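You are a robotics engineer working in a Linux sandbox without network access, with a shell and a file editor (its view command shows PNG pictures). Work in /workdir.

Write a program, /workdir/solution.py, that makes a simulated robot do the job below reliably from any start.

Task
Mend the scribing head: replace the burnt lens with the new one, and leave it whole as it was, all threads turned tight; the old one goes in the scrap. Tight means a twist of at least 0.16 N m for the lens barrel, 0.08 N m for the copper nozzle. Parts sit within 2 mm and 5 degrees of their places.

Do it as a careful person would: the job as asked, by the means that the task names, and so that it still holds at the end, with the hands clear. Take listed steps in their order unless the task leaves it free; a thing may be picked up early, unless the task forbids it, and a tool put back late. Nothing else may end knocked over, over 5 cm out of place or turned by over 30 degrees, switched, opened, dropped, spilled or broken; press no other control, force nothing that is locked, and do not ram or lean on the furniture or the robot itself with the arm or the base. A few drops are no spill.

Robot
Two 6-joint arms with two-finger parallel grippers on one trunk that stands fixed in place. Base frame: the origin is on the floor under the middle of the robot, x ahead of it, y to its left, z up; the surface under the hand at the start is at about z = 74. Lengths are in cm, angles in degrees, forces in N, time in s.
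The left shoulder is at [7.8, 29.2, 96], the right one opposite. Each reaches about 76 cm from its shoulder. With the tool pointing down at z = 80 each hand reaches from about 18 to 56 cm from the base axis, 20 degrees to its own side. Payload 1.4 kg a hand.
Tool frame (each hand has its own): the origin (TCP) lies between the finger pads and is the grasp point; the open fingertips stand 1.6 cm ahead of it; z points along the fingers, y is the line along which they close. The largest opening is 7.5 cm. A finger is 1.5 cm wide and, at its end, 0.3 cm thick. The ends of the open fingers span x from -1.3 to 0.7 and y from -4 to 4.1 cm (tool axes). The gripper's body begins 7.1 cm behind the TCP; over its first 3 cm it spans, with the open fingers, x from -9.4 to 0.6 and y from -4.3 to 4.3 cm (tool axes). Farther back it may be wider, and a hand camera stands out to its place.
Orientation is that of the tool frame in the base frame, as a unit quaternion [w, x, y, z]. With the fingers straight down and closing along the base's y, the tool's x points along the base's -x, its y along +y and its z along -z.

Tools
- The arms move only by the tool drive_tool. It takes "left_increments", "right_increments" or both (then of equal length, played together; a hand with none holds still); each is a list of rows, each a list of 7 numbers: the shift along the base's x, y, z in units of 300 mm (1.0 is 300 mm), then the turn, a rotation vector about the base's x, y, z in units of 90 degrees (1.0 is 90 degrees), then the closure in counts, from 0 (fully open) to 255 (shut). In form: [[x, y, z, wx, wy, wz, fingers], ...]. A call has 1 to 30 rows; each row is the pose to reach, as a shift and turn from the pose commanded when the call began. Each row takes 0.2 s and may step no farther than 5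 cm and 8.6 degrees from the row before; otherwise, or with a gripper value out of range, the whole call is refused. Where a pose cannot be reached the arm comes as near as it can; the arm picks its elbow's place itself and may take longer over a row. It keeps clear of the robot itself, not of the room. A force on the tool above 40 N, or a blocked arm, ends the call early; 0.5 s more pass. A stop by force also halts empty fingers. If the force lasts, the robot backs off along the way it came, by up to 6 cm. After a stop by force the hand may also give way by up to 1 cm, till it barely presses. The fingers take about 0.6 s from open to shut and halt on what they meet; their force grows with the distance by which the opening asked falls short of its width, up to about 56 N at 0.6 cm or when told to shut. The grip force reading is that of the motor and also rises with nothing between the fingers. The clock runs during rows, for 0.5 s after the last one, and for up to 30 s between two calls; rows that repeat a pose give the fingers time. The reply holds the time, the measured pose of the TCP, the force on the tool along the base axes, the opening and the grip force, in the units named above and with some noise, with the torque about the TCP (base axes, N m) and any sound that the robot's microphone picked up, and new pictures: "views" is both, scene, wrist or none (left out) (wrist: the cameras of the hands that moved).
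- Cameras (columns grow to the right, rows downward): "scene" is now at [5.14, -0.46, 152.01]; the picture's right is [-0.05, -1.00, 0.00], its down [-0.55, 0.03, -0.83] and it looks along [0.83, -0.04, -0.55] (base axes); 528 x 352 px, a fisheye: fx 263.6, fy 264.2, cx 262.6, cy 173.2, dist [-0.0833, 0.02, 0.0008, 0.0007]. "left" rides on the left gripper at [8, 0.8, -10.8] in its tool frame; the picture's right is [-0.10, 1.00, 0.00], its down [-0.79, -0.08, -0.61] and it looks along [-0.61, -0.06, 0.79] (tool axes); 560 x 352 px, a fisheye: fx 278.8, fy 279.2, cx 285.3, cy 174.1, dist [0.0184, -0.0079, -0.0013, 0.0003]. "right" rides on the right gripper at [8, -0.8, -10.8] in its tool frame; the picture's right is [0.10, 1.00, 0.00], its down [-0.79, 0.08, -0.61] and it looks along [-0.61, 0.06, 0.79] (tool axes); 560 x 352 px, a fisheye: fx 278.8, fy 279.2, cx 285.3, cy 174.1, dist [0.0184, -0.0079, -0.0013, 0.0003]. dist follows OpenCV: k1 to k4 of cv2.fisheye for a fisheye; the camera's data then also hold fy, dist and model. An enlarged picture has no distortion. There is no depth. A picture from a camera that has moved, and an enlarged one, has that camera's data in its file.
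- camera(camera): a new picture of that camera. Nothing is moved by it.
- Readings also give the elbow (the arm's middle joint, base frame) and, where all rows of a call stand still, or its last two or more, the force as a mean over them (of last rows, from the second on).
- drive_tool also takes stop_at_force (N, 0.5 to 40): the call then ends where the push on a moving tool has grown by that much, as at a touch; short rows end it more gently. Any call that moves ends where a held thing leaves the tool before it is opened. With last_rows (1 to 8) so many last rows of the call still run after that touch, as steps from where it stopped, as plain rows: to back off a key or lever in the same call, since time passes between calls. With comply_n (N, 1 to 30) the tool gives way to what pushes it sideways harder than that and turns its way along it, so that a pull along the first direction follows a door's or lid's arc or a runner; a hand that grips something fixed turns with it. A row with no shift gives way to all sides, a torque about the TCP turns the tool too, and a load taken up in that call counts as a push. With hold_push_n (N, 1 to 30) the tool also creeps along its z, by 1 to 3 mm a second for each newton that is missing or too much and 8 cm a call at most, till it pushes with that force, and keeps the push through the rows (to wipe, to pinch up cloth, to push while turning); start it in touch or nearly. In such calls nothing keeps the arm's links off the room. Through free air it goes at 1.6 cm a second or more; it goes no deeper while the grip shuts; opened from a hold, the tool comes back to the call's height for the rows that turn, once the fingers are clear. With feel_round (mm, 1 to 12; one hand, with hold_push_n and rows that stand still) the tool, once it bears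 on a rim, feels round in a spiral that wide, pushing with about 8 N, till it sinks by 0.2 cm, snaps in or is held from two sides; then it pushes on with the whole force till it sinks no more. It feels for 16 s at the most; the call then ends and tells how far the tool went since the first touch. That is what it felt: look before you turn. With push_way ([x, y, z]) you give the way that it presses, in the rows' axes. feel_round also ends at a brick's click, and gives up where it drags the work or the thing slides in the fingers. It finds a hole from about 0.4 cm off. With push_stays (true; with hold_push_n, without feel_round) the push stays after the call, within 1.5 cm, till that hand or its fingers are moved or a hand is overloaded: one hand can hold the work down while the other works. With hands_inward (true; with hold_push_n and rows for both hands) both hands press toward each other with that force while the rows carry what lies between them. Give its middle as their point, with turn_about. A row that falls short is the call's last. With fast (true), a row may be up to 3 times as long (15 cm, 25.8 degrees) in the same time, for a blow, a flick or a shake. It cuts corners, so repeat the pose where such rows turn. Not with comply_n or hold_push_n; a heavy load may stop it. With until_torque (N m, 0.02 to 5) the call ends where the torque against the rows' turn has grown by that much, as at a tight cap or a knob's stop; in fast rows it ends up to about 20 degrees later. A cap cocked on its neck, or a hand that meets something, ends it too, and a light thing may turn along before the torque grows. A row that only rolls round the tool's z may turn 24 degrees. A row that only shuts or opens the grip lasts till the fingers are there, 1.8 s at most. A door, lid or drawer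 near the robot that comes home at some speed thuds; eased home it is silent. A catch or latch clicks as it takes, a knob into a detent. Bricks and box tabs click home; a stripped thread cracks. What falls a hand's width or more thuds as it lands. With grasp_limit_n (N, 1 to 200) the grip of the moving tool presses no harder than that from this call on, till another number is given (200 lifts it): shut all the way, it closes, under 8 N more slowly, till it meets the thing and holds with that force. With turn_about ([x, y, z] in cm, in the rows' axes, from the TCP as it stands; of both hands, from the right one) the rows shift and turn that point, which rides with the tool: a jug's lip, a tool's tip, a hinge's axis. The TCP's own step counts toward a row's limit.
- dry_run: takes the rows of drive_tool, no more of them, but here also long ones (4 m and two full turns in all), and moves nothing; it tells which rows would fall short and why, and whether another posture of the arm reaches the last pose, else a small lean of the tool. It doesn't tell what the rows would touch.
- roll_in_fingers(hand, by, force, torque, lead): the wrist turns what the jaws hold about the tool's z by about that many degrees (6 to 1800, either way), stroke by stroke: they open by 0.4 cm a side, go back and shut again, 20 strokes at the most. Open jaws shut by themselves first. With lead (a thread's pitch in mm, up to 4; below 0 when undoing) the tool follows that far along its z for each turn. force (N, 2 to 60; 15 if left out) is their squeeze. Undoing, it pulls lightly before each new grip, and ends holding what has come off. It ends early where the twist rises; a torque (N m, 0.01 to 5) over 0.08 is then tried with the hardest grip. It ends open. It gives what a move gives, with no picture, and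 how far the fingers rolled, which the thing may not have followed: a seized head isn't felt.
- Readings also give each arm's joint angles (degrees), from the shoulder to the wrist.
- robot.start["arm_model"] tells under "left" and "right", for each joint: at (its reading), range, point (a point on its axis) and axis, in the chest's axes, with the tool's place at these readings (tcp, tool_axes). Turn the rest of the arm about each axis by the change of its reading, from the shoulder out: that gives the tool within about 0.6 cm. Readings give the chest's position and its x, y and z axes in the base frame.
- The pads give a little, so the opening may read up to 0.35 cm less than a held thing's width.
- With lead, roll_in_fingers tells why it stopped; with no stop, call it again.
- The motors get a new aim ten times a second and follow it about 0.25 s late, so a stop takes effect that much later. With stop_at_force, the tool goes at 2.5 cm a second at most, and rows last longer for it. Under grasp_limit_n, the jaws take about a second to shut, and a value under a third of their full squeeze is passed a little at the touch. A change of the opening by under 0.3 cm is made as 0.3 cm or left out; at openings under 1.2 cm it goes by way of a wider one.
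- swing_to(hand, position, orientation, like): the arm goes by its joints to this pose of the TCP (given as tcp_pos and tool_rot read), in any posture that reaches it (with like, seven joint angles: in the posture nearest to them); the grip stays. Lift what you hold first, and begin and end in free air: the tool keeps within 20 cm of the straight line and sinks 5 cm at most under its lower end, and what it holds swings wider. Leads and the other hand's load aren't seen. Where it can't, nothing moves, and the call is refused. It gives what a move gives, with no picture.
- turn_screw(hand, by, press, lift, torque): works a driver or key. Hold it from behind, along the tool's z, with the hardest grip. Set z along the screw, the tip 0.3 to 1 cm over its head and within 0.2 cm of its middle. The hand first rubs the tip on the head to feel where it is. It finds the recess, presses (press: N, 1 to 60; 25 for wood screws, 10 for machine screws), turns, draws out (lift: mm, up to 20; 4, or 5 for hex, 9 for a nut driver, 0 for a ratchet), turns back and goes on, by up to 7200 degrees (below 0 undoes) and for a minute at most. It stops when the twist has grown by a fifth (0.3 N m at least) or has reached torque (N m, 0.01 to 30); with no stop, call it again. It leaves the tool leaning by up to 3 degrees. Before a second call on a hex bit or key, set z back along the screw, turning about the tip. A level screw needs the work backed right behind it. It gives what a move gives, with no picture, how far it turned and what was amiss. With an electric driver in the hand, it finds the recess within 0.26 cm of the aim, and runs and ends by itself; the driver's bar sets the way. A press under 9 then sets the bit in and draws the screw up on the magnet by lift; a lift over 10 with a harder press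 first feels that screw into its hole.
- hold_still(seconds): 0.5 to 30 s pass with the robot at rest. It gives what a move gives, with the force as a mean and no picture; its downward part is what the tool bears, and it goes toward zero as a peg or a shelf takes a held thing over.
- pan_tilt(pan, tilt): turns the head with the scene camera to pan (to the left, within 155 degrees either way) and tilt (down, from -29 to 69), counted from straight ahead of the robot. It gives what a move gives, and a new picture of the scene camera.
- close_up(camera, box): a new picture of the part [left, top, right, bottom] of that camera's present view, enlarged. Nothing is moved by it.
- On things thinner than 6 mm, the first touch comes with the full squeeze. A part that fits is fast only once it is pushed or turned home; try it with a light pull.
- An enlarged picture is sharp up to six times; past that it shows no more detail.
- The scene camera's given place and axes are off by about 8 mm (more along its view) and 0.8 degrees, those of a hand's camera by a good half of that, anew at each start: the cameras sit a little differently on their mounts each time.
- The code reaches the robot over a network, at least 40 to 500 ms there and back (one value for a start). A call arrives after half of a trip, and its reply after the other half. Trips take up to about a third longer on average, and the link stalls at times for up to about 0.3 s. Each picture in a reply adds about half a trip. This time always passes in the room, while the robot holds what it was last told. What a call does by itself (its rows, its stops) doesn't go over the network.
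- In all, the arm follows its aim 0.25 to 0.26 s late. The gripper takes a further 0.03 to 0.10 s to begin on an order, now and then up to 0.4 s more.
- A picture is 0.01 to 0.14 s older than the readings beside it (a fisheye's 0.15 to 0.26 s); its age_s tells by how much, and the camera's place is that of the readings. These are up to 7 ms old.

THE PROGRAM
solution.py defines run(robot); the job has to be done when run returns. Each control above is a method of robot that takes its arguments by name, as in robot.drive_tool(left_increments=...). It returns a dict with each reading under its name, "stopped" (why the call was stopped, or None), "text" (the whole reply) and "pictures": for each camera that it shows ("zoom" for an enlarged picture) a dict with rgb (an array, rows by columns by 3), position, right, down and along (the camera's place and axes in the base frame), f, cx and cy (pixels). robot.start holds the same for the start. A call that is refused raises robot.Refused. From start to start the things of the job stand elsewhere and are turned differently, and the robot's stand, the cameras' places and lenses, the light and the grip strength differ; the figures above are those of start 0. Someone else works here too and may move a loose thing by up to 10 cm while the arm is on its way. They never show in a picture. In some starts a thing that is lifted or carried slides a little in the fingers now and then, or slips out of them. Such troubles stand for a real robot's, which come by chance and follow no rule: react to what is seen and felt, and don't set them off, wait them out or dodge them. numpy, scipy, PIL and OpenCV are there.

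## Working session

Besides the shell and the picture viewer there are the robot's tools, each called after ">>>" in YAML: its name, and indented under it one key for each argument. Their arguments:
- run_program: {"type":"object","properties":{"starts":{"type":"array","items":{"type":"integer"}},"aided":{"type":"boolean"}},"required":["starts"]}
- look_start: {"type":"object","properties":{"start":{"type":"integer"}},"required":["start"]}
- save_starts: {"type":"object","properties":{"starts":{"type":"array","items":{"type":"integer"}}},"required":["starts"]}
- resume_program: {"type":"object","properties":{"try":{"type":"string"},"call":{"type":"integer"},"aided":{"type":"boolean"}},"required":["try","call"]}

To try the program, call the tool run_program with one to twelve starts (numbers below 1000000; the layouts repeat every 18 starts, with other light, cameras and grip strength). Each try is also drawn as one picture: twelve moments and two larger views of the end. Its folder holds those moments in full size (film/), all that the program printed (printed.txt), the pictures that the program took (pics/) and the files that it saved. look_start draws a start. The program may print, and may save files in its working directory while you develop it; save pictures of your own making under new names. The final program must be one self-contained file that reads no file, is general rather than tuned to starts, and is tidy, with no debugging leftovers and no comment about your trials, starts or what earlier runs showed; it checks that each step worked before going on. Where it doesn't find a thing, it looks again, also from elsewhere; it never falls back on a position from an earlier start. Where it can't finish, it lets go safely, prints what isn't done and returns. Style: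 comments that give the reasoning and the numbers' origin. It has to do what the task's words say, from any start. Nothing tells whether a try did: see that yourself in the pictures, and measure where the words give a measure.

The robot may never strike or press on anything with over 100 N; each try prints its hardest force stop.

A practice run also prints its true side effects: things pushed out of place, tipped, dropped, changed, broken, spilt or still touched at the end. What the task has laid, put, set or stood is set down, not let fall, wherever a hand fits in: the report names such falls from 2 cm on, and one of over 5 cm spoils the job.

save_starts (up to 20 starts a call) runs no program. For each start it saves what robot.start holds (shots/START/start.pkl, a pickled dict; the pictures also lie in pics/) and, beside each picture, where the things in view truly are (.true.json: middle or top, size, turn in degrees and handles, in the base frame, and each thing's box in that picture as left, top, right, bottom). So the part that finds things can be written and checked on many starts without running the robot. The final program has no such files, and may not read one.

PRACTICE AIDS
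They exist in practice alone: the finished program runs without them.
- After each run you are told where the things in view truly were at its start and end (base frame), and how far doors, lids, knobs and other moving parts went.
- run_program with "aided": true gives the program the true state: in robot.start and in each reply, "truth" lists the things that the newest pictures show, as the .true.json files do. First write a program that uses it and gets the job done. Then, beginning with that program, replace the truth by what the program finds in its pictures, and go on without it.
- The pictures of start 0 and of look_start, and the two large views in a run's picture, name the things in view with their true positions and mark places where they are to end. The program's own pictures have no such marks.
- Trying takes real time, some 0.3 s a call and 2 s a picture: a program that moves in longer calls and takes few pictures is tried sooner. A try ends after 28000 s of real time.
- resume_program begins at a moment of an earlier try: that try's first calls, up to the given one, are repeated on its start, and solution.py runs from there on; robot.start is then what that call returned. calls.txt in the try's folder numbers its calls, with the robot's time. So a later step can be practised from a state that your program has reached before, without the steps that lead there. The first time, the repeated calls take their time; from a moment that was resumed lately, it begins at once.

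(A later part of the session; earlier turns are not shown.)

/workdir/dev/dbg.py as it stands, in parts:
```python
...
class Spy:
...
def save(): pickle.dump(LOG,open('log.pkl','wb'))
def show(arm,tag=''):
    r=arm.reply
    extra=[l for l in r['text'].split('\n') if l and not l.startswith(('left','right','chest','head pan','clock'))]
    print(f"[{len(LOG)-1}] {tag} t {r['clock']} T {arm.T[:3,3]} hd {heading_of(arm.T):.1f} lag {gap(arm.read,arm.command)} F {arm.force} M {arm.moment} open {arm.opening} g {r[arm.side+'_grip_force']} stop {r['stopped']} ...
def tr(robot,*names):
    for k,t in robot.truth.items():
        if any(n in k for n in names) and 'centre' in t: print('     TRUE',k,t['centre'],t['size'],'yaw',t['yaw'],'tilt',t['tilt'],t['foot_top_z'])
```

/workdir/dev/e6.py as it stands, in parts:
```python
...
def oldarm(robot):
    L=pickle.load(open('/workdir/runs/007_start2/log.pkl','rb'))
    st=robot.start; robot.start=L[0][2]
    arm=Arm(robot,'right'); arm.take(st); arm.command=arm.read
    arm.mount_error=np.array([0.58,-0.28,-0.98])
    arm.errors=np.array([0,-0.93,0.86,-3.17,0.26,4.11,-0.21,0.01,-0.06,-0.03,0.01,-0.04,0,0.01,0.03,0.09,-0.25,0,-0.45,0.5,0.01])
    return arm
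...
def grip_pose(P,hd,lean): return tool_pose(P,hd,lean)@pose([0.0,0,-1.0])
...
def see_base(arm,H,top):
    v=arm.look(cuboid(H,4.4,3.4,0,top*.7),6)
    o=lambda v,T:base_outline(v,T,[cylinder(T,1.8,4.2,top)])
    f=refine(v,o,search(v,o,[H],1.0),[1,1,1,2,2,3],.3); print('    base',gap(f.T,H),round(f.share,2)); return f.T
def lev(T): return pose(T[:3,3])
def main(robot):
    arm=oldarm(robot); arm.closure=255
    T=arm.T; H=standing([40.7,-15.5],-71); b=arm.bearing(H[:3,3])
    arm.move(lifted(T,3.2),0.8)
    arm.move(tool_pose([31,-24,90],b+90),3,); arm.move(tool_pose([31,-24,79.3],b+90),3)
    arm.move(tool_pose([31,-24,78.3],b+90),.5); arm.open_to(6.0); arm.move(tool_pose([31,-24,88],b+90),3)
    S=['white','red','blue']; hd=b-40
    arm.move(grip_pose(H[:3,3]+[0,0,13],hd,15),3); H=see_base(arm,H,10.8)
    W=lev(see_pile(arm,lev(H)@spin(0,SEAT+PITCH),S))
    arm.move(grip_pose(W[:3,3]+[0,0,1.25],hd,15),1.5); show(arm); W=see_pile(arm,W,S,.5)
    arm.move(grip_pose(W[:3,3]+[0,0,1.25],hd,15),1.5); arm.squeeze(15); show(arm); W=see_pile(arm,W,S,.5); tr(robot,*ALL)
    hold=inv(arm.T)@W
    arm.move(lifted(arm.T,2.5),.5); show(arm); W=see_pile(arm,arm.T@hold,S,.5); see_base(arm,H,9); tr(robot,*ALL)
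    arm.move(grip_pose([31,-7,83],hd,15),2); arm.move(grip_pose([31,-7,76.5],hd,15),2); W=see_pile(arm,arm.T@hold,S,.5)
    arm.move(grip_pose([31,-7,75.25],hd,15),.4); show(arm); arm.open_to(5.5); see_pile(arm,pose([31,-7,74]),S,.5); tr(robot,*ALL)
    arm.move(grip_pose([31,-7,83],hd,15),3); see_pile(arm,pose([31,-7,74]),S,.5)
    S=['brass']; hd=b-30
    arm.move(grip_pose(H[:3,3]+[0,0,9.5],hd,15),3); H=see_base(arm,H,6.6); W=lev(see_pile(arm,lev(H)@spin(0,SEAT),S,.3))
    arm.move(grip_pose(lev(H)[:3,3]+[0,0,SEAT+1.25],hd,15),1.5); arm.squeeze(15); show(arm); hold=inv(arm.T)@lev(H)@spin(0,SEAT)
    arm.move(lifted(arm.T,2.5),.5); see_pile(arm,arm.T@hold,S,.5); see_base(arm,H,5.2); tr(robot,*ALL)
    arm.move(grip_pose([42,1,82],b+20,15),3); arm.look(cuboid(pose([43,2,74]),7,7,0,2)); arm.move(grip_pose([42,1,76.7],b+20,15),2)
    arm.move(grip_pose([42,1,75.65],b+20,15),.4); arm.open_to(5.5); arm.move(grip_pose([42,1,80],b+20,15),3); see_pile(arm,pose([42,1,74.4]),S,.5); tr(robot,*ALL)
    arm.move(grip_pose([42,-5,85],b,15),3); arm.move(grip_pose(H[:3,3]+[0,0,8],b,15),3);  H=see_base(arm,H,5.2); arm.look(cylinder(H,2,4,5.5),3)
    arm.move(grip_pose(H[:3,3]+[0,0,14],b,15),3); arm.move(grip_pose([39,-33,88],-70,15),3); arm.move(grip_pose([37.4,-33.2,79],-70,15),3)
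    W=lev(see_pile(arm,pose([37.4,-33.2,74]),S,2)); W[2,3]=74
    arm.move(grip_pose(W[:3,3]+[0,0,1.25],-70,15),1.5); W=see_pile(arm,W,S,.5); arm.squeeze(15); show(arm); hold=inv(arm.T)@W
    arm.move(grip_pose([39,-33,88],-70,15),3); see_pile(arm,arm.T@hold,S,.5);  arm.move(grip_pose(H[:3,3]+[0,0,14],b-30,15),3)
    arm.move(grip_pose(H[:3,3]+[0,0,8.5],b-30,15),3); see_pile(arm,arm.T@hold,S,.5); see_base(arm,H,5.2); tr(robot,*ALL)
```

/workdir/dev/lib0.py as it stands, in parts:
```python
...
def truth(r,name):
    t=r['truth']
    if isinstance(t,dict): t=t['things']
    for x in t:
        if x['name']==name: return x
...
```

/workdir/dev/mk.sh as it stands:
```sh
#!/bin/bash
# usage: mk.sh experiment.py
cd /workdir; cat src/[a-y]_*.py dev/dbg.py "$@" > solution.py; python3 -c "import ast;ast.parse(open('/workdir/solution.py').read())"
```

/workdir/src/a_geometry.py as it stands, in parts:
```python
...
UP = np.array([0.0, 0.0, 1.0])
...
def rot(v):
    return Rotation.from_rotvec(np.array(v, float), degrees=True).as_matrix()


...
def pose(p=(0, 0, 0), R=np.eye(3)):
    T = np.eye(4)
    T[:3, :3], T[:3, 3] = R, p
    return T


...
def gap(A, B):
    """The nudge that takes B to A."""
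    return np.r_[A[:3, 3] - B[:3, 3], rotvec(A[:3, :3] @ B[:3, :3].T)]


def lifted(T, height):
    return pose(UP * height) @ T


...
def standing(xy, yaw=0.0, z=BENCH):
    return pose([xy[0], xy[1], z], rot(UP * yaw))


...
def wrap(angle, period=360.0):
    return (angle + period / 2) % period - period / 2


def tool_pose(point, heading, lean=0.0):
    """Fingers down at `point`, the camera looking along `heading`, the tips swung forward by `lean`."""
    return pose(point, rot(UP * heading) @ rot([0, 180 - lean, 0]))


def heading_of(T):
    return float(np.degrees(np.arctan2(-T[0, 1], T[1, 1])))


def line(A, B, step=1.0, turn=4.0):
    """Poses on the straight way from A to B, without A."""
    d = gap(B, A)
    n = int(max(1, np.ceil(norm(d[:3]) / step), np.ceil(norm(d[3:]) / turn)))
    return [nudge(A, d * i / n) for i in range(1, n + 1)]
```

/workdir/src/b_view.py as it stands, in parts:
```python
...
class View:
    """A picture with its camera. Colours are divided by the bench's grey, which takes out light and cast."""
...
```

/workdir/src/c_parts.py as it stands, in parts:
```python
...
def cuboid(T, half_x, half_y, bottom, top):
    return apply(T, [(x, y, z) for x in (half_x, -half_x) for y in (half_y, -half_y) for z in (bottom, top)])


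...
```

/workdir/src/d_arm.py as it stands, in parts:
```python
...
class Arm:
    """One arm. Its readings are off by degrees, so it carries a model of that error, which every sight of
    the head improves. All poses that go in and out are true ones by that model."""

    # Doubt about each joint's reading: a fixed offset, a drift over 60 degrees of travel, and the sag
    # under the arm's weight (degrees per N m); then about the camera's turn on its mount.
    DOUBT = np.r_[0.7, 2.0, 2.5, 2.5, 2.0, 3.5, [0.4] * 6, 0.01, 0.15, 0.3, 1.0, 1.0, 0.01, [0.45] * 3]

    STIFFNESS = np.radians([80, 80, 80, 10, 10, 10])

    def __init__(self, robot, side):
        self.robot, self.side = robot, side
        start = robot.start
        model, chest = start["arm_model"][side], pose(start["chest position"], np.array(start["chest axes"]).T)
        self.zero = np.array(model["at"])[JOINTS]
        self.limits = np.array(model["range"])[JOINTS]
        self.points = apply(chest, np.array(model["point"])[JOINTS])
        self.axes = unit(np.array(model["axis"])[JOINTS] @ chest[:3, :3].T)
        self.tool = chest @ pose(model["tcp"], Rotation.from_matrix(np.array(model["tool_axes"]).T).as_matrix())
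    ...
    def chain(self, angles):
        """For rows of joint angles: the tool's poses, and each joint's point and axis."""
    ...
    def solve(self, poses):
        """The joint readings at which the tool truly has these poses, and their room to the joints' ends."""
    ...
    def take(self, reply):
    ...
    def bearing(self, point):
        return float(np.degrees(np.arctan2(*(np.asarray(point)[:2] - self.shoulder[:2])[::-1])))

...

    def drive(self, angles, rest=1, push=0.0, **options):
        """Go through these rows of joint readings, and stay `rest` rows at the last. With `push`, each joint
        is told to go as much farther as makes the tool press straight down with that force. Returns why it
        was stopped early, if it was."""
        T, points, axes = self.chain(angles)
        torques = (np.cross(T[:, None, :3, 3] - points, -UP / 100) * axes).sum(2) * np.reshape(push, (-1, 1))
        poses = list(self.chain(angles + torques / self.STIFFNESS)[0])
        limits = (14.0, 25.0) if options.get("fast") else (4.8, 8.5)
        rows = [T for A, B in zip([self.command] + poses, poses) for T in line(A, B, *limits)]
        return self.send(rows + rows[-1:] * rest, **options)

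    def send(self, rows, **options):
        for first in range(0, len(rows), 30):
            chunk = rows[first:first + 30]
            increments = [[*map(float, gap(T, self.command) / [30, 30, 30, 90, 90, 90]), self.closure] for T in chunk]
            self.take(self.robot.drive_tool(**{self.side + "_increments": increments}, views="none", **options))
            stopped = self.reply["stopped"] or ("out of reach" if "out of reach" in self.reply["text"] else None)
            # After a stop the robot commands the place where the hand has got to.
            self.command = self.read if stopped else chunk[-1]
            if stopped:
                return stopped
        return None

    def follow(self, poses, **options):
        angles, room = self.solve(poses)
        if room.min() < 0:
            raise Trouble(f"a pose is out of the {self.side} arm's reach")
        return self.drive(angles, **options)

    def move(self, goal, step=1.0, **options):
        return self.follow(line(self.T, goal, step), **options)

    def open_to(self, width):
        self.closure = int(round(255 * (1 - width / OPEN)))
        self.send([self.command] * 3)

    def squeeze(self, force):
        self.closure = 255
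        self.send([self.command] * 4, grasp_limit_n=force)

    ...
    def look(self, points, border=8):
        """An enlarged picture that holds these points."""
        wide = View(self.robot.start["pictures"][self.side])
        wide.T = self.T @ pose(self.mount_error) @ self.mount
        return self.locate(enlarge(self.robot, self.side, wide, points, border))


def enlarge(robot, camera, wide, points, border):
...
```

View /workdir/pics/m.png

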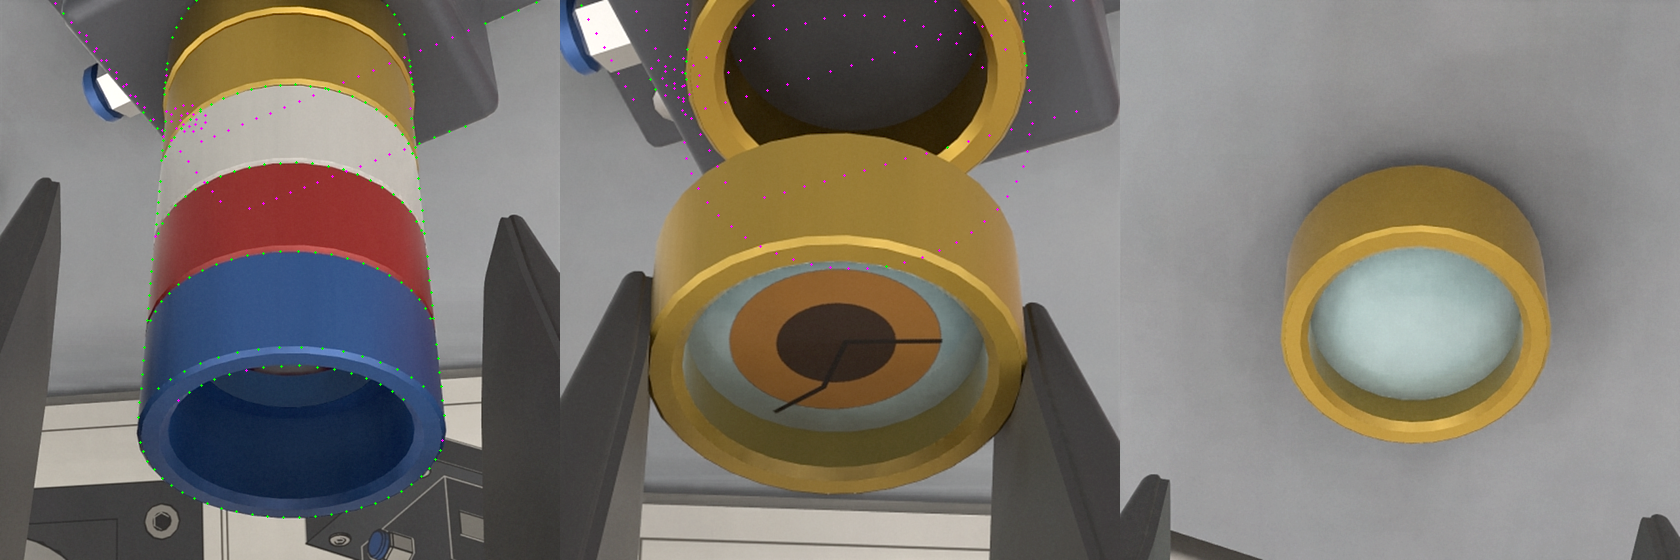

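```bash
cd /workdir; python3 - <<'EOF'
s=open('dev/e6.py').read()
s=s[:s.index("def main")]
s+='''
def main(robot):
    arm=oldarm(robot); arm.closure=255
    H=standing([40.7,-15.5],-71); b=arm.bearing(H[:3,3])
    def torq(tag):
        T,P,A=arm.chain(arm.angles); J=np.c_[np.cross(A[0],T[0,:3,3]-P[0])/100,A[0]]
        d=gap(arm.command,arm.read); dq=np.linalg.solve(J.T,np.r_[d[:3]/100,np.radians(d[3:])])
        show(arm,tag); print('      dq',np.degrees(dq),'tau',-J@np.r_[arm.force,arm.moment])
    def sync():
        x,y,z,w=Rotation.from_matrix(arm.read[:3,:3]).as_quat(); arm.command=arm.read
        arm.take(robot.swing_to(hand='right',position=[float(v) for v in arm.read[:3,3]],orientation=[float(v) for v in (w,x,y,z)])); show(arm,'swing')
    try: sync()
    except robot.Refused as e: print(e)
    def peek(): arm.look(cuboid(H,4.4,3.4,0,12)); tr(robot,'barrel','head','nozzle')
    P=np.array([40.7,-15.45,83.0])
    arm.move(tool_pose(P+[0,0,.6],b+105),.4); show(arm); peek()
    arm.move(tool_pose(P-[0,0,.2],b+105),.2,rest=3); show(arm)
    def arc_(a0,a1,step,dz=0,lean=0): return [grip_pose(P+[0,0,dz-1],b+a,lean) for a in np.linspace(a0,a1,int(np.ceil(abs(a1-a0)/step))+1)[1:]]
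    arm.follow(arc_(105,-100,15,-.2),fast=True); show(arm,'cw'); peek()
    arm.open_to(6.2); P[2]=83.6
    for k in range(6):
        arm.follow(arc_(-100,100,20,0,15),fast=True); arm.squeeze(30); show(arm,'grip')
        st=arm.follow(arc_(100,-100,15,-.2,15),fast=True,**({'until_torque':0.12} if k>1 else {})); show(arm,'cw'); peek()
        if st or abs(robot.truth['scribing head']['yaw']+71)>15: break
        arm.open_to(6.2)
    arm.open_to(6.2); show(arm); a=wrap(heading_of(arm.T)-b)
    H=see_base(arm,standing(H[:2,3],robot.truth['scribing head']['yaw']),14); P[:2]=H[:2,3]
    arm.follow(arc_(a,30,20,0,15),fast=True); arm.squeeze(56); torq('grip')
    a=30
    for dz in (-.7,-1.4,-2.2):
        arm.follow([grip_pose(P+[0,0,dz-1],b+a,15)],rest=3); torq(f'press {dz}')
        for j in range(3):
            arm.follow(arc_(a,a-3,1,dz,15),rest=2); a-=3; torq(f'turn {a}')
        peek(); a+=3
    arm.follow([grip_pose(P+[0,0,-1],b+a,15)],rest=2); arm.open_to(6.2); peek()
'''
open('dev/e7.py','w').write(s)
EOF
dev/mk.sh dev/e7.py
```

```text
(no output)
```

>>> resume_program:
  try: "009_start2"
  call: 79
  aided: true

```text
start 2: the program ran to its end; ended at 264 s after 53 calls; force stops 0; side effects: none; picture: runs/012_start2/film.png
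truly, at the start (base frame, cm): scribing head middle [40.4, -15.5, 76.6], turned -141.0 degrees; lens middle [36.5, -33.1, 74.9], turned 148.0 degrees; lens barrel middle [40.4, -15.5, 82.7], turned -141.0 degrees; copper nozzle middle [40.4, -15.5, 87.5], turned -141.0 degrees; scrap top [42.3, 2.1, 74.4], turned 108.0 degrees; red hose plug middle [35.3, 36.8, 74.7], turned -180.0 degrees; green hose plug middle [31.1, 38.3, 74.7], turned -180.0 degrees; yellow hose plug middle [39.5, 38.3, 74.7], turned -180.0 degrees; lens coaster middle [43.5, -26.0, 74.3], turned -90.0 degrees; white hose plug middle [43.7, 36.8, 74.7], turned -180.0 degrees; blue hose plug middle [47.9, 38.3, 74.7], turned -180.0 degrees; leaflet middle [60.5, -12.2, 88.3], turned -94.0 degrees; scrap tray middle [42.3, 2.1, 75.1], turned -72.0 degrees
truly, at the end (base frame, cm): scribing head middle [38.8, -15.8, 76.6], turned -73.0 degrees; lens middle [36.5, -33.1, 74.9], turned 148.0 degrees; spacer ring middle [38.8, -15.8, 81.1], turned -73.0 degrees; cover window middle [38.8, -15.8, 82.5], turned -73.0 degrees; lens barrel middle [38.8, -15.8, 82.7], turned -148.0 degrees; copper nozzle middle [38.8, -15.8, 87.5], turned -148.0 degrees; burnt lens middle [38.8, -15.8, 79.7], turned -73.0 degrees; scrap top [42.3, 2.1, 74.4], turned 108.0 degrees; lens coaster middle [43.5, -26.0, 74.3], turned -90.0 degrees; scrap tray middle [42.3, 2.1, 75.1], turned -72.0 degrees; leaflet middle [60.5, -12.2, 88.3], turned -94.0 degrees; red hose plug middle [35.3, 36.8, 74.7], turned -180.0 degrees; green hose plug middle [31.1, 38.3, 74.7], turned -180.0 degrees; yellow hose plug middle [39.5, 38.3, 74.7], turned -180.0 degrees; white hose plug middle [43.7, 36.8, 74.7], turned -180.0 degrees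; blue hose plug middle [47.9, 38.3, 74.7], turned -180.0 degrees
  6.03] F [-1.48 -2.38 27.6 ] M [0.17 0.24 0.87] open 4.54 g 55.1 stop None ['stops so far: 2, the hardest at 40 N']
      dq [ 0.1   1.56  0.47 -2.15  1.07  6.07] tau [-0.26  9.15  5.34 -0.48  0.05  0.8 ]
[44] turn 15 t 253.8 T [ 40.8  -15.57  83.27] hd 45.1 lag [ 0.09 -0.13  1.12  0.05 -0.19  7.38] F [-2.74 -2.37 25.79] M [ 0.17 -0.06  1.16] open 4.54 g 56.7 stop None ['stops so far: 2, the hardest at 40 N']
      dq [ 0.08  1.18  1.1  -2.79  1.39  7.37] tau [-0.73  8.66  4.76 -0.54  0.07  1.1 ]
     TRUE scribing head [39.8, -15.4, 76.6] [8.4, 6.4, 5.2] yaw -72.0 tilt 0 [74.0, 79.2]
     TRUE lens barrel [39.8, -15.4, 82.7] [4.7, 4.7, 8.9] yaw -146.0 tilt 0 [78.3, 87.1]
     TRUE copper nozzle [39.8, -15.4, 87.5] [2.5, 2.4, 2.0] yaw -146.0 tilt 0 [86.5, 88.5]
[46] press -2.2 t 255.6 T [ 40.5  -15.67  82.72] hd 45.1 lag [-0.23 -0.23  1.38 -0.41  0.5   4.38] F [-5.56 -3.21 33.99] M [ 0.32 -0.24  0.68] open 4.54 g 56.7 stop None ['stops so far: 2, the hardest at 40 N']
      dq [-0.01  1.52  1.28 -3.83  0.59  4.35] tau [-0.37 11.21  5.56 -1.1   0.07  0.56]
[47] turn 15 t 257.3 T [ 40.53 -15.63  82.55] hd 43.0 lag [-0.19 -0.2   1.2  -0.22  0.42  5.35] F [-3.41 -2.46 32.29] M [ 0.24 -0.11  0.9 ] open 4.57 g 56.8 stop None ['stops so far: 2, the hardest at 40 N']
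      dq [ 0.01  1.37  1.05 -3.36  0.93  5.3 ] tau [-0.54 10.77  5.85 -0.68  0.07  0.82]
[48] turn 12 t 258.9 T [ 40.7  -15.56  82.51] hd 40.0 lag [-0.01 -0.14  1.15  0.04  0.05  5.33] F [-3.38 -2.32 29.43] M [ 0.15 -0.05  0.77] open 4.61 g 56.7 stop None ['stops so far: 2, the hardest at 40 N']
      dq [ 0.09  1.33  0.98 -2.75  1.09  5.33] tau [-0.45  9.75  5.19 -0.71  0.04  0.71]
[49] turn 9 t 260.7 T [ 40.8  -15.51  82.45] hd 36.4 lag [ 0.1  -0.1   1.08  0.12 -0.39  4.75] F [-2.88 -1.91 26.67] M [0.18 0.01 0.71] open 4.61 g 57.0 stop None ['stops so far: 2, the hardest at 40 N']
      dq [ 0.1   1.41  0.66 -1.95  0.96  4.76] tau [-0.46  8.88  4.82 -0.54  0.12  0.65]
     TRUE scribing head [39.8, -15.4, 76.6] [8.4, 6.4, 5.2] yaw -72.0 tilt 0 [74.0, 79.2]
     TRUE lens barrel [39.8, -15.4, 82.7] [4.7, 4.7, 8.9] yaw -147.0 tilt 0 [78.3, 87.1]
     TRUE copper nozzle [39.8, -15.4, 87.5] [2.5, 2.4, 2.0] yaw -147.0 tilt 0 [86.5, 88.5]
     TRUE scribing head [38.8, -15.8, 76.6] [8.4, 6.4, 5.2] yaw -73.0 tilt 0 [74.0, 79.2]
     TRUE lens barrel [38.8, -15.8, 82.7] [4.7, 4.7, 8.9] yaw -148.0 tilt 0 [78.3, 87.1]
     TRUE copper nozzle [38.8, -15.8, 87.5] [2.5, 2.4, 2.0] yaw -148.0 tilt 0 [86.5, 88.5]
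```

```bash
cd /workdir; cat runs/012*/printed.txt | sed "s/'stops so far: 2, the hardest at 40 N'//; s/\[[0-9., ]*\] yaw/yaw/" | cut -c1-330 | grep -v nozzle
```

```text
[1] swing t 172.6 T [ 40.9  -15.38  87.34] hd 127.6 lag [-0.08  0.1  -0.01  0.23  0.52 -0.  ] F [ 0.  -0.6 -1.3] M [ 0.    0.02 -0.02] open 4.64 g 27.0 stop None []
[2]  t 175.5 T [ 40.64 -15.32  83.56] hd 127.8 lag [-0.06  0.13 -0.05  0.94 -0.01  0.1 ] F [ 0.7 -0.1 -1.2] M [-0.02  0.06  0.05] open 4.64 g 26.3 stop None []
     TRUE scribing head [39.6, -15.5, 76.6] yaw -71.0 tilt 0 [74.0, 79.2]
     TRUE lens barrel [39.6, -15.6, 83.6] yaw -145.0 tilt 0 [79.2, 88.1]
[4]  t 177.9 T [ 40.66 -15.29  82.94] hd 127.9 lag [-0.05  0.17  0.14  0.88  0.14  0.2 ] F [-1.31 -0.38  3.21] M [-0.04  0.2  -0.01] open 4.64 g 27.6 stop None []
[5] cw t 181.6 T [ 40.72 -15.52  82.82] hd -76.6 lag [ 0.02 -0.07  0.03 -0.59 -0.11  0.72] F [2.6 0.8 2.3] M [-0.11 -0.03  0.05] open 4.64 g 26.4 stop None []
     TRUE scribing head [39.6, -15.5, 76.6] yaw -71.0 tilt 0 [74.0, 79.2]
     TRUE lens barrel [39.6, -15.5, 83.0] yaw 11.0 tilt 0 [78.5, 87.4]
[9] grip t 188.5 T [ 40.88 -15.61  83.62] hd 122.6 lag [ 0.04  0.06  0.05 -0.02 -0.13 -0.08] F [-0.01 -0.04 -0.24] M [ 0.01 -0.08  0.03] open 4.61 g 26.7 stop None []
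[10] cw t 192.2 T [ 40.63 -15.19  83.53] hd -76.9 lag [-0.01  0.01  0.16  0.05  0.11  0.4 ] F [-1.   0.1  2.1] M [-0.13  0.15  0.05] open 4.61 g 26.3 stop None []
     TRUE scribing head [39.6, -15.5, 76.6] yaw -71.0 tilt 0 [74.0, 79.2]
     TRUE lens barrel [39.6, -15.5, 82.9] yaw 171.0 tilt 0 [78.5, 87.3]
[14] grip t 199.0 T [ 40.84 -15.72  83.56] hd 122.7 lag [ 0.   -0.05 -0.01  0.14 -0.34 -0.01] F [ 0.73  0.52 -0.17] M [-0.06  0.1   0.03] open 4.57 g 28.5 stop None []
[15] cw t 202.7 T [ 40.63 -15.1   83.46] hd -76.7 lag [-0.01  0.1   0.09  0.15  0.06  0.57] F [-1.2 -1.   1. ] M [0.02 0.19 0.11] open 4.57 g 27.7 stop None []
     TRUE scribing head [39.6, -15.5, 76.6] yaw -72.0 tilt 0 [74.0, 79.2]
     TRUE lens barrel [39.6, -15.5, 82.9] yaw -29.0 tilt 0 [78.4, 87.3]
[19] grip t 209.4 T [ 40.83 -15.66  83.61] hd 122.6 lag [-0.01  0.01  0.04  0.28 -0.28 -0.12] F [1.15 0.66 0.59] M [-0.1   0.15  0.07] open 4.64 g 26.6 stop None []
[20] cw t 213.9 T [ 40.75 -15.24  83.51] hd -76.8 lag [ 0.11 -0.04  0.14 -0.25 -0.09  0.52] F [-0.8 -0.7  1.6] M [-0.06  0.18  0.05] open 4.64 g 26.5 stop None []
     TRUE scribing head [39.7, -15.5, 76.6] yaw -73.0 tilt 0 [74.0, 79.2]
     TRUE lens barrel [39.7, -15.5, 82.8] yaw 131.0 tilt 0 [78.4, 87.2]
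[24] grip t 220.8 T [ 40.97 -15.61  83.52] hd 122.7 lag [ 0.13  0.06 -0.05  0.19 -0.24 -0.01] F [-0.01  0.3   0.  ] M [0.   0.07 0.05] open 4.61 g 26.3 stop None []
[25] cw t 225.8 T [ 40.7  -15.23  83.48] hd -76.9 lag [ 0.06 -0.03  0.1  -0.23 -0.27  0.38] F [-0.3 -0.5  1.5] M [-0.11  0.08  0.02] open 4.61 g 28.1 stop None []
     TRUE scribing head [39.7, -15.5, 76.6] yaw -74.0 tilt 0 [74.0, 79.2]
     TRUE lens barrel [39.7, -15.5, 82.8] yaw -68.0 tilt 0 [78.3, 87.2]
[29] grip t 232.5 T [ 40.91 -15.54  83.54] hd 122.6 lag [ 0.07  0.13 -0.03  0.28 -0.28 -0.12] F [0.94 0.12 0.14] M [-0.02  0.16  0.02] open 4.61 g 28.1 stop None []
[30] cw t 235.2 T [ 40.81 -15.5   83.47] hd 56.0 lag [0. 0. 0. 0. 0. 0.] F [-2.2  0.7 -0.2] M [-0.01  0.04 -0.19] open 4.54 g 24.5 stop stopped in row 6 (right hand): the torque grew by the amount asked; the commanded pose is now the measured one [, 'stopped in row 6 (right hand): the torque grew by the amount asked; the command
     TRUE scribing head [39.7, -15.4, 76.6] yaw -71.0 tilt 0 [74.0, 79.2]
     TRUE lens barrel [39.7, -15.4, 82.7] yaw -138.0 tilt 0 [78.3, 87.2]
[32]  t 237.0 T [ 40.81 -15.58  83.5 ] hd 55.9 lag [ 0.   -0.08  0.03 -0.16  0.05 -0.06] F [-1.61 -0.24  0.34] M [ 0.02 -0.01 -0.03] open 6.23 g 0.1 stop None []
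    base [ 0.25  0.25  0.02  0.07 -0.06  0.23] 0.94
[35] grip t 240.2 T [ 40.82 -15.51  83.67] hd 53.5 lag [ 0.02 -0.05  0.1   0.18  0.11  0.76] F [-0.53  0.33  1.89] M [-0.07 -0.05  0.03] open 4.54 g 56.9 stop None []
      dq [ 0.17  0.05  0.19 -0.4   0.36  0.89] tau [-0.22  0.63  0.32 -0.06  0.01  0.02]
[36] press -0.7 t 241.8 T [ 40.79 -15.53  83.53] hd 53.5 lag [-0.   -0.06  0.67  0.19  0.1   0.81] F [ 0.8   0.36 15.5 ] M [0.05 0.04 0.08] open 4.54 g 56.9 stop None []
      dq [ 0.16  0.69  0.66 -1.5   0.37  0.94] tau [-0.09  5.49  3.84  0.27  0.06  0.07]
[37] turn 27 t 243.4 T [ 40.78 -15.51  83.5 ] hd 52.0 lag [ 0.01 -0.05  0.64  0.17  0.02  2.34] F [-3.08 -1.89 16.61] M [ 0.2  -0.14  0.26] open 4.54 g 56.6 stop None []
      dq [ 0.1   0.65  0.66 -1.58  0.59  2.4 ] tau [-0.05  5.54  2.7  -0.58  0.05  0.18]
[38] turn 24 t 245.2 T [ 40.78 -15.55  83.51] hd 48.9 lag [ 0.02 -0.09  0.65  0.3   0.    2.18] F [ 0.04  0.06 15.86] M [-0.04 -0.01  0.34] open 4.54 g 56.2 stop None []
      dq [ 0.23  0.75  0.54 -1.46  0.71  2.34] tau [-0.35  5.52  3.64  0.11  0.    0.33]
[39] turn 21 t 246.8 T [ 40.76 -15.52  83.5 ] hd 46.2 lag [ 0.01 -0.07  0.64  0.16 -0.06  2.47] F [-0.63 -0.91 17.69] M [0.09 0.03 0.36] open 4.54 g 56.1 stop None []
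      dq [ 0.11  0.75  0.51 -1.42  0.6   2.53] tau [-0.14  6.04  3.71 -0.12  0.03  0.33]
     TRUE scribing head [39.7, -15.4, 76.6] yaw -71.0 tilt 0 [74.0, 79.2]
     TRUE lens barrel [39.7, -15.4, 82.7] yaw -145.0 tilt 0 [78.3, 87.1]
[41] press -1.4 t 248.7 T [ 40.73 -15.55  83.19] hd 47.6 lag [-0.04 -0.1   1.04  0.12 -0.14  0.87] F [-3.65 -1.53 26.63] M [ 0.11 -0.19  0.13] open 4.54 g 55.5 stop None []
      dq [ 0.13  1.35  0.61 -1.89  0.24  0.98] tau [-0.12  8.96  4.83 -0.58 -0.    0.05]
[42] turn 21 t 250.4 T [ 40.75 -15.57  83.27] hd 47.4 lag [ 0.01 -0.12  1.12 -0.02  0.05  3.7 ] F [-3.32 -2.54 27.12] M [ 0.27 -0.23  0.53] open 4.54 g 55.2 stop None []
      dq [ 0.1   1.13  1.17 -2.77  0.69  3.76] tau [-0.13  9.22  5.   -0.52  0.01  0.47]
[43] turn 18 t 252.1 T [ 40.75 -15.61  83.26] hd 46.7 lag [ 0.02 -0.17  1.1   0.08 -0.5   6.03] F [-1.48 -2.38 27.6 ] M [0.17 0.24 0.87] open 4.54 g 55.1 stop None []
      dq [ 0.1   1.56  0.47 -2.15  1.07  6.07] tau [-0.26  9.15  5.34 -0.48  0.05  0.8 ]
[44] turn 15 t 253.8 T [ 40.8  -15.57  83.27] hd 45.1 lag [ 0.09 -0.13  1.12  0.05 -0.19  7.38] F [-2.74 -2.37 25.79] M [ 0.17 -0.06  1.16] open 4.54 g 56.7 stop None []
      dq [ 0.08  1.18  1.1  -2.79  1.39  7.37] tau [-0.73  8.66  4.76 -0.54  0.07  1.1 ]
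     TRUE scribing head [39.8, -15.4, 76.6] yaw -72.0 tilt 0 [74.0, 79.2]
     TRUE lens barrel [39.8, -15.4, 82.7] yaw -146.0 tilt 0 [78.3, 87.1]
[46] press -2.2 t 255.6 T [ 40.5  -15.67  82.72] hd 45.1 lag [-0.23 -0.23  1.38 -0.41  0.5   4.38] F [-5.56 -3.21 33.99] M [ 0.32 -0.24  0.68] open 4.54 g 56.7 stop None []
      dq [-0.01  1.52  1.28 -3.83  0.59  4.35] tau [-0.37 11.21  5.56 -1.1   0.07  0.56]
[47] turn 15 t 257.3 T [ 40.53 -15.63  82.55] hd 43.0 lag [-0.19 -0.2   1.2  -0.22  0.42  5.35] F [-3.41 -2.46 32.29] M [ 0.24 -0.11  0.9 ] open 4.57 g 56.8 stop None []
      dq [ 0.01  1.37  1.05 -3.36  0.93  5.3 ] tau [-0.54 10.77  5.85 -0.68  0.07  0.82]
[48] turn 12 t 258.9 T [ 40.7  -15.56  82.51] hd 40.0 lag [-0.01 -0.14  1.15  0.04  0.05  5.33] F [-3.38 -2.32 29.43] M [ 0.15 -0.05  0.77] open 4.61 g 56.7 stop None []
      dq [ 0.09  1.33  0.98 -2.75  1.09  5.33] tau [-0.45  9.75  5.19 -0.71  0.04  0.71]
[49] turn 9 t 260.7 T [ 40.8  -15.51  82.45] hd 36.4 lag [ 0.1  -0.1   1.08  0.12 -0.39  4.75] F [-2.88 -1.91 26.67] M [0.18 0.01 0.71] open 4.61 g 57.0 stop None []
      dq [ 0.1   1.41  0.66 -1.95  0.96  4.76] tau [-0.46  8.88  4.82 -0.54  0.12  0.65]
     TRUE scribing head [39.8, -15.4, 76.6] yaw -72.0 tilt 0 [74.0, 79.2]
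     TRUE lens barrel [39.8, -15.4, 82.7] yaw -147.0 tilt 0 [78.3, 87.1]
     TRUE scribing head [38.8, -15.8, 76.6] yaw -73.0 tilt 0 [74.0, 79.2]
     TRUE lens barrel [38.8, -15.8, 82.7] yaw -148.0 tilt 0 [78.3, 87.1]
```

```bash
cd /workdir; python3 - <<'EOF'
s=open('src/d_arm.py').read()
a=s.index('    def drive('); b=s.index('    def send(')
s=s[:a]+'''    def drive(self, angles, rest=1, **options):
        """Go through these rows of joint readings, and stay `rest` rows at the last. Returns why it was
        stopped early, if it was."""
        poses = list(self.chain(angles)[0])
        limits = (14.0, 25.0) if options.get("fast") else (4.8, 8.5)
        rows = [T for A, B in zip([self.command] + poses, poses) for T in line(A, B, *limits)]
        return self.send(rows + rows[-1:] * rest, **options)

'''+s[b:]
s=s.replace('''    STIFFNESS = np.radians([80, 80, 80, 10, 10, 10])

''','')
open('src/d_arm.py','w').write(s)
EOF
cat > dev/e8.py <<'EOF'
def run(robot):
    robot=Spy(robot)
    try: main(robot)
    finally: save()
def main(robot):
    for side,s in (('left',1),('right',-1)):
        arm=Arm(robot,side); T=arm.T
        goal=tool_pose([*(arm.shoulder+24*rot(UP*20*s)[:,0])[:2],101],20*s)
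        up=lifted(T,101-T[2,3])
        st=arm.follow(line(T,up,4)+line(up,goal,4,8)); show(arm,side)
    wide=View(robot.pan_tilt(pan=0,tilt=62)['pictures']['scene'])
    for y in (27,-27): enlarge(robot,'scene',wide,cuboid(pose([45,y,74]),28,28,0,0),0)
EOF
dev/mk.sh dev/e8.py
```

```text
(no output)
```

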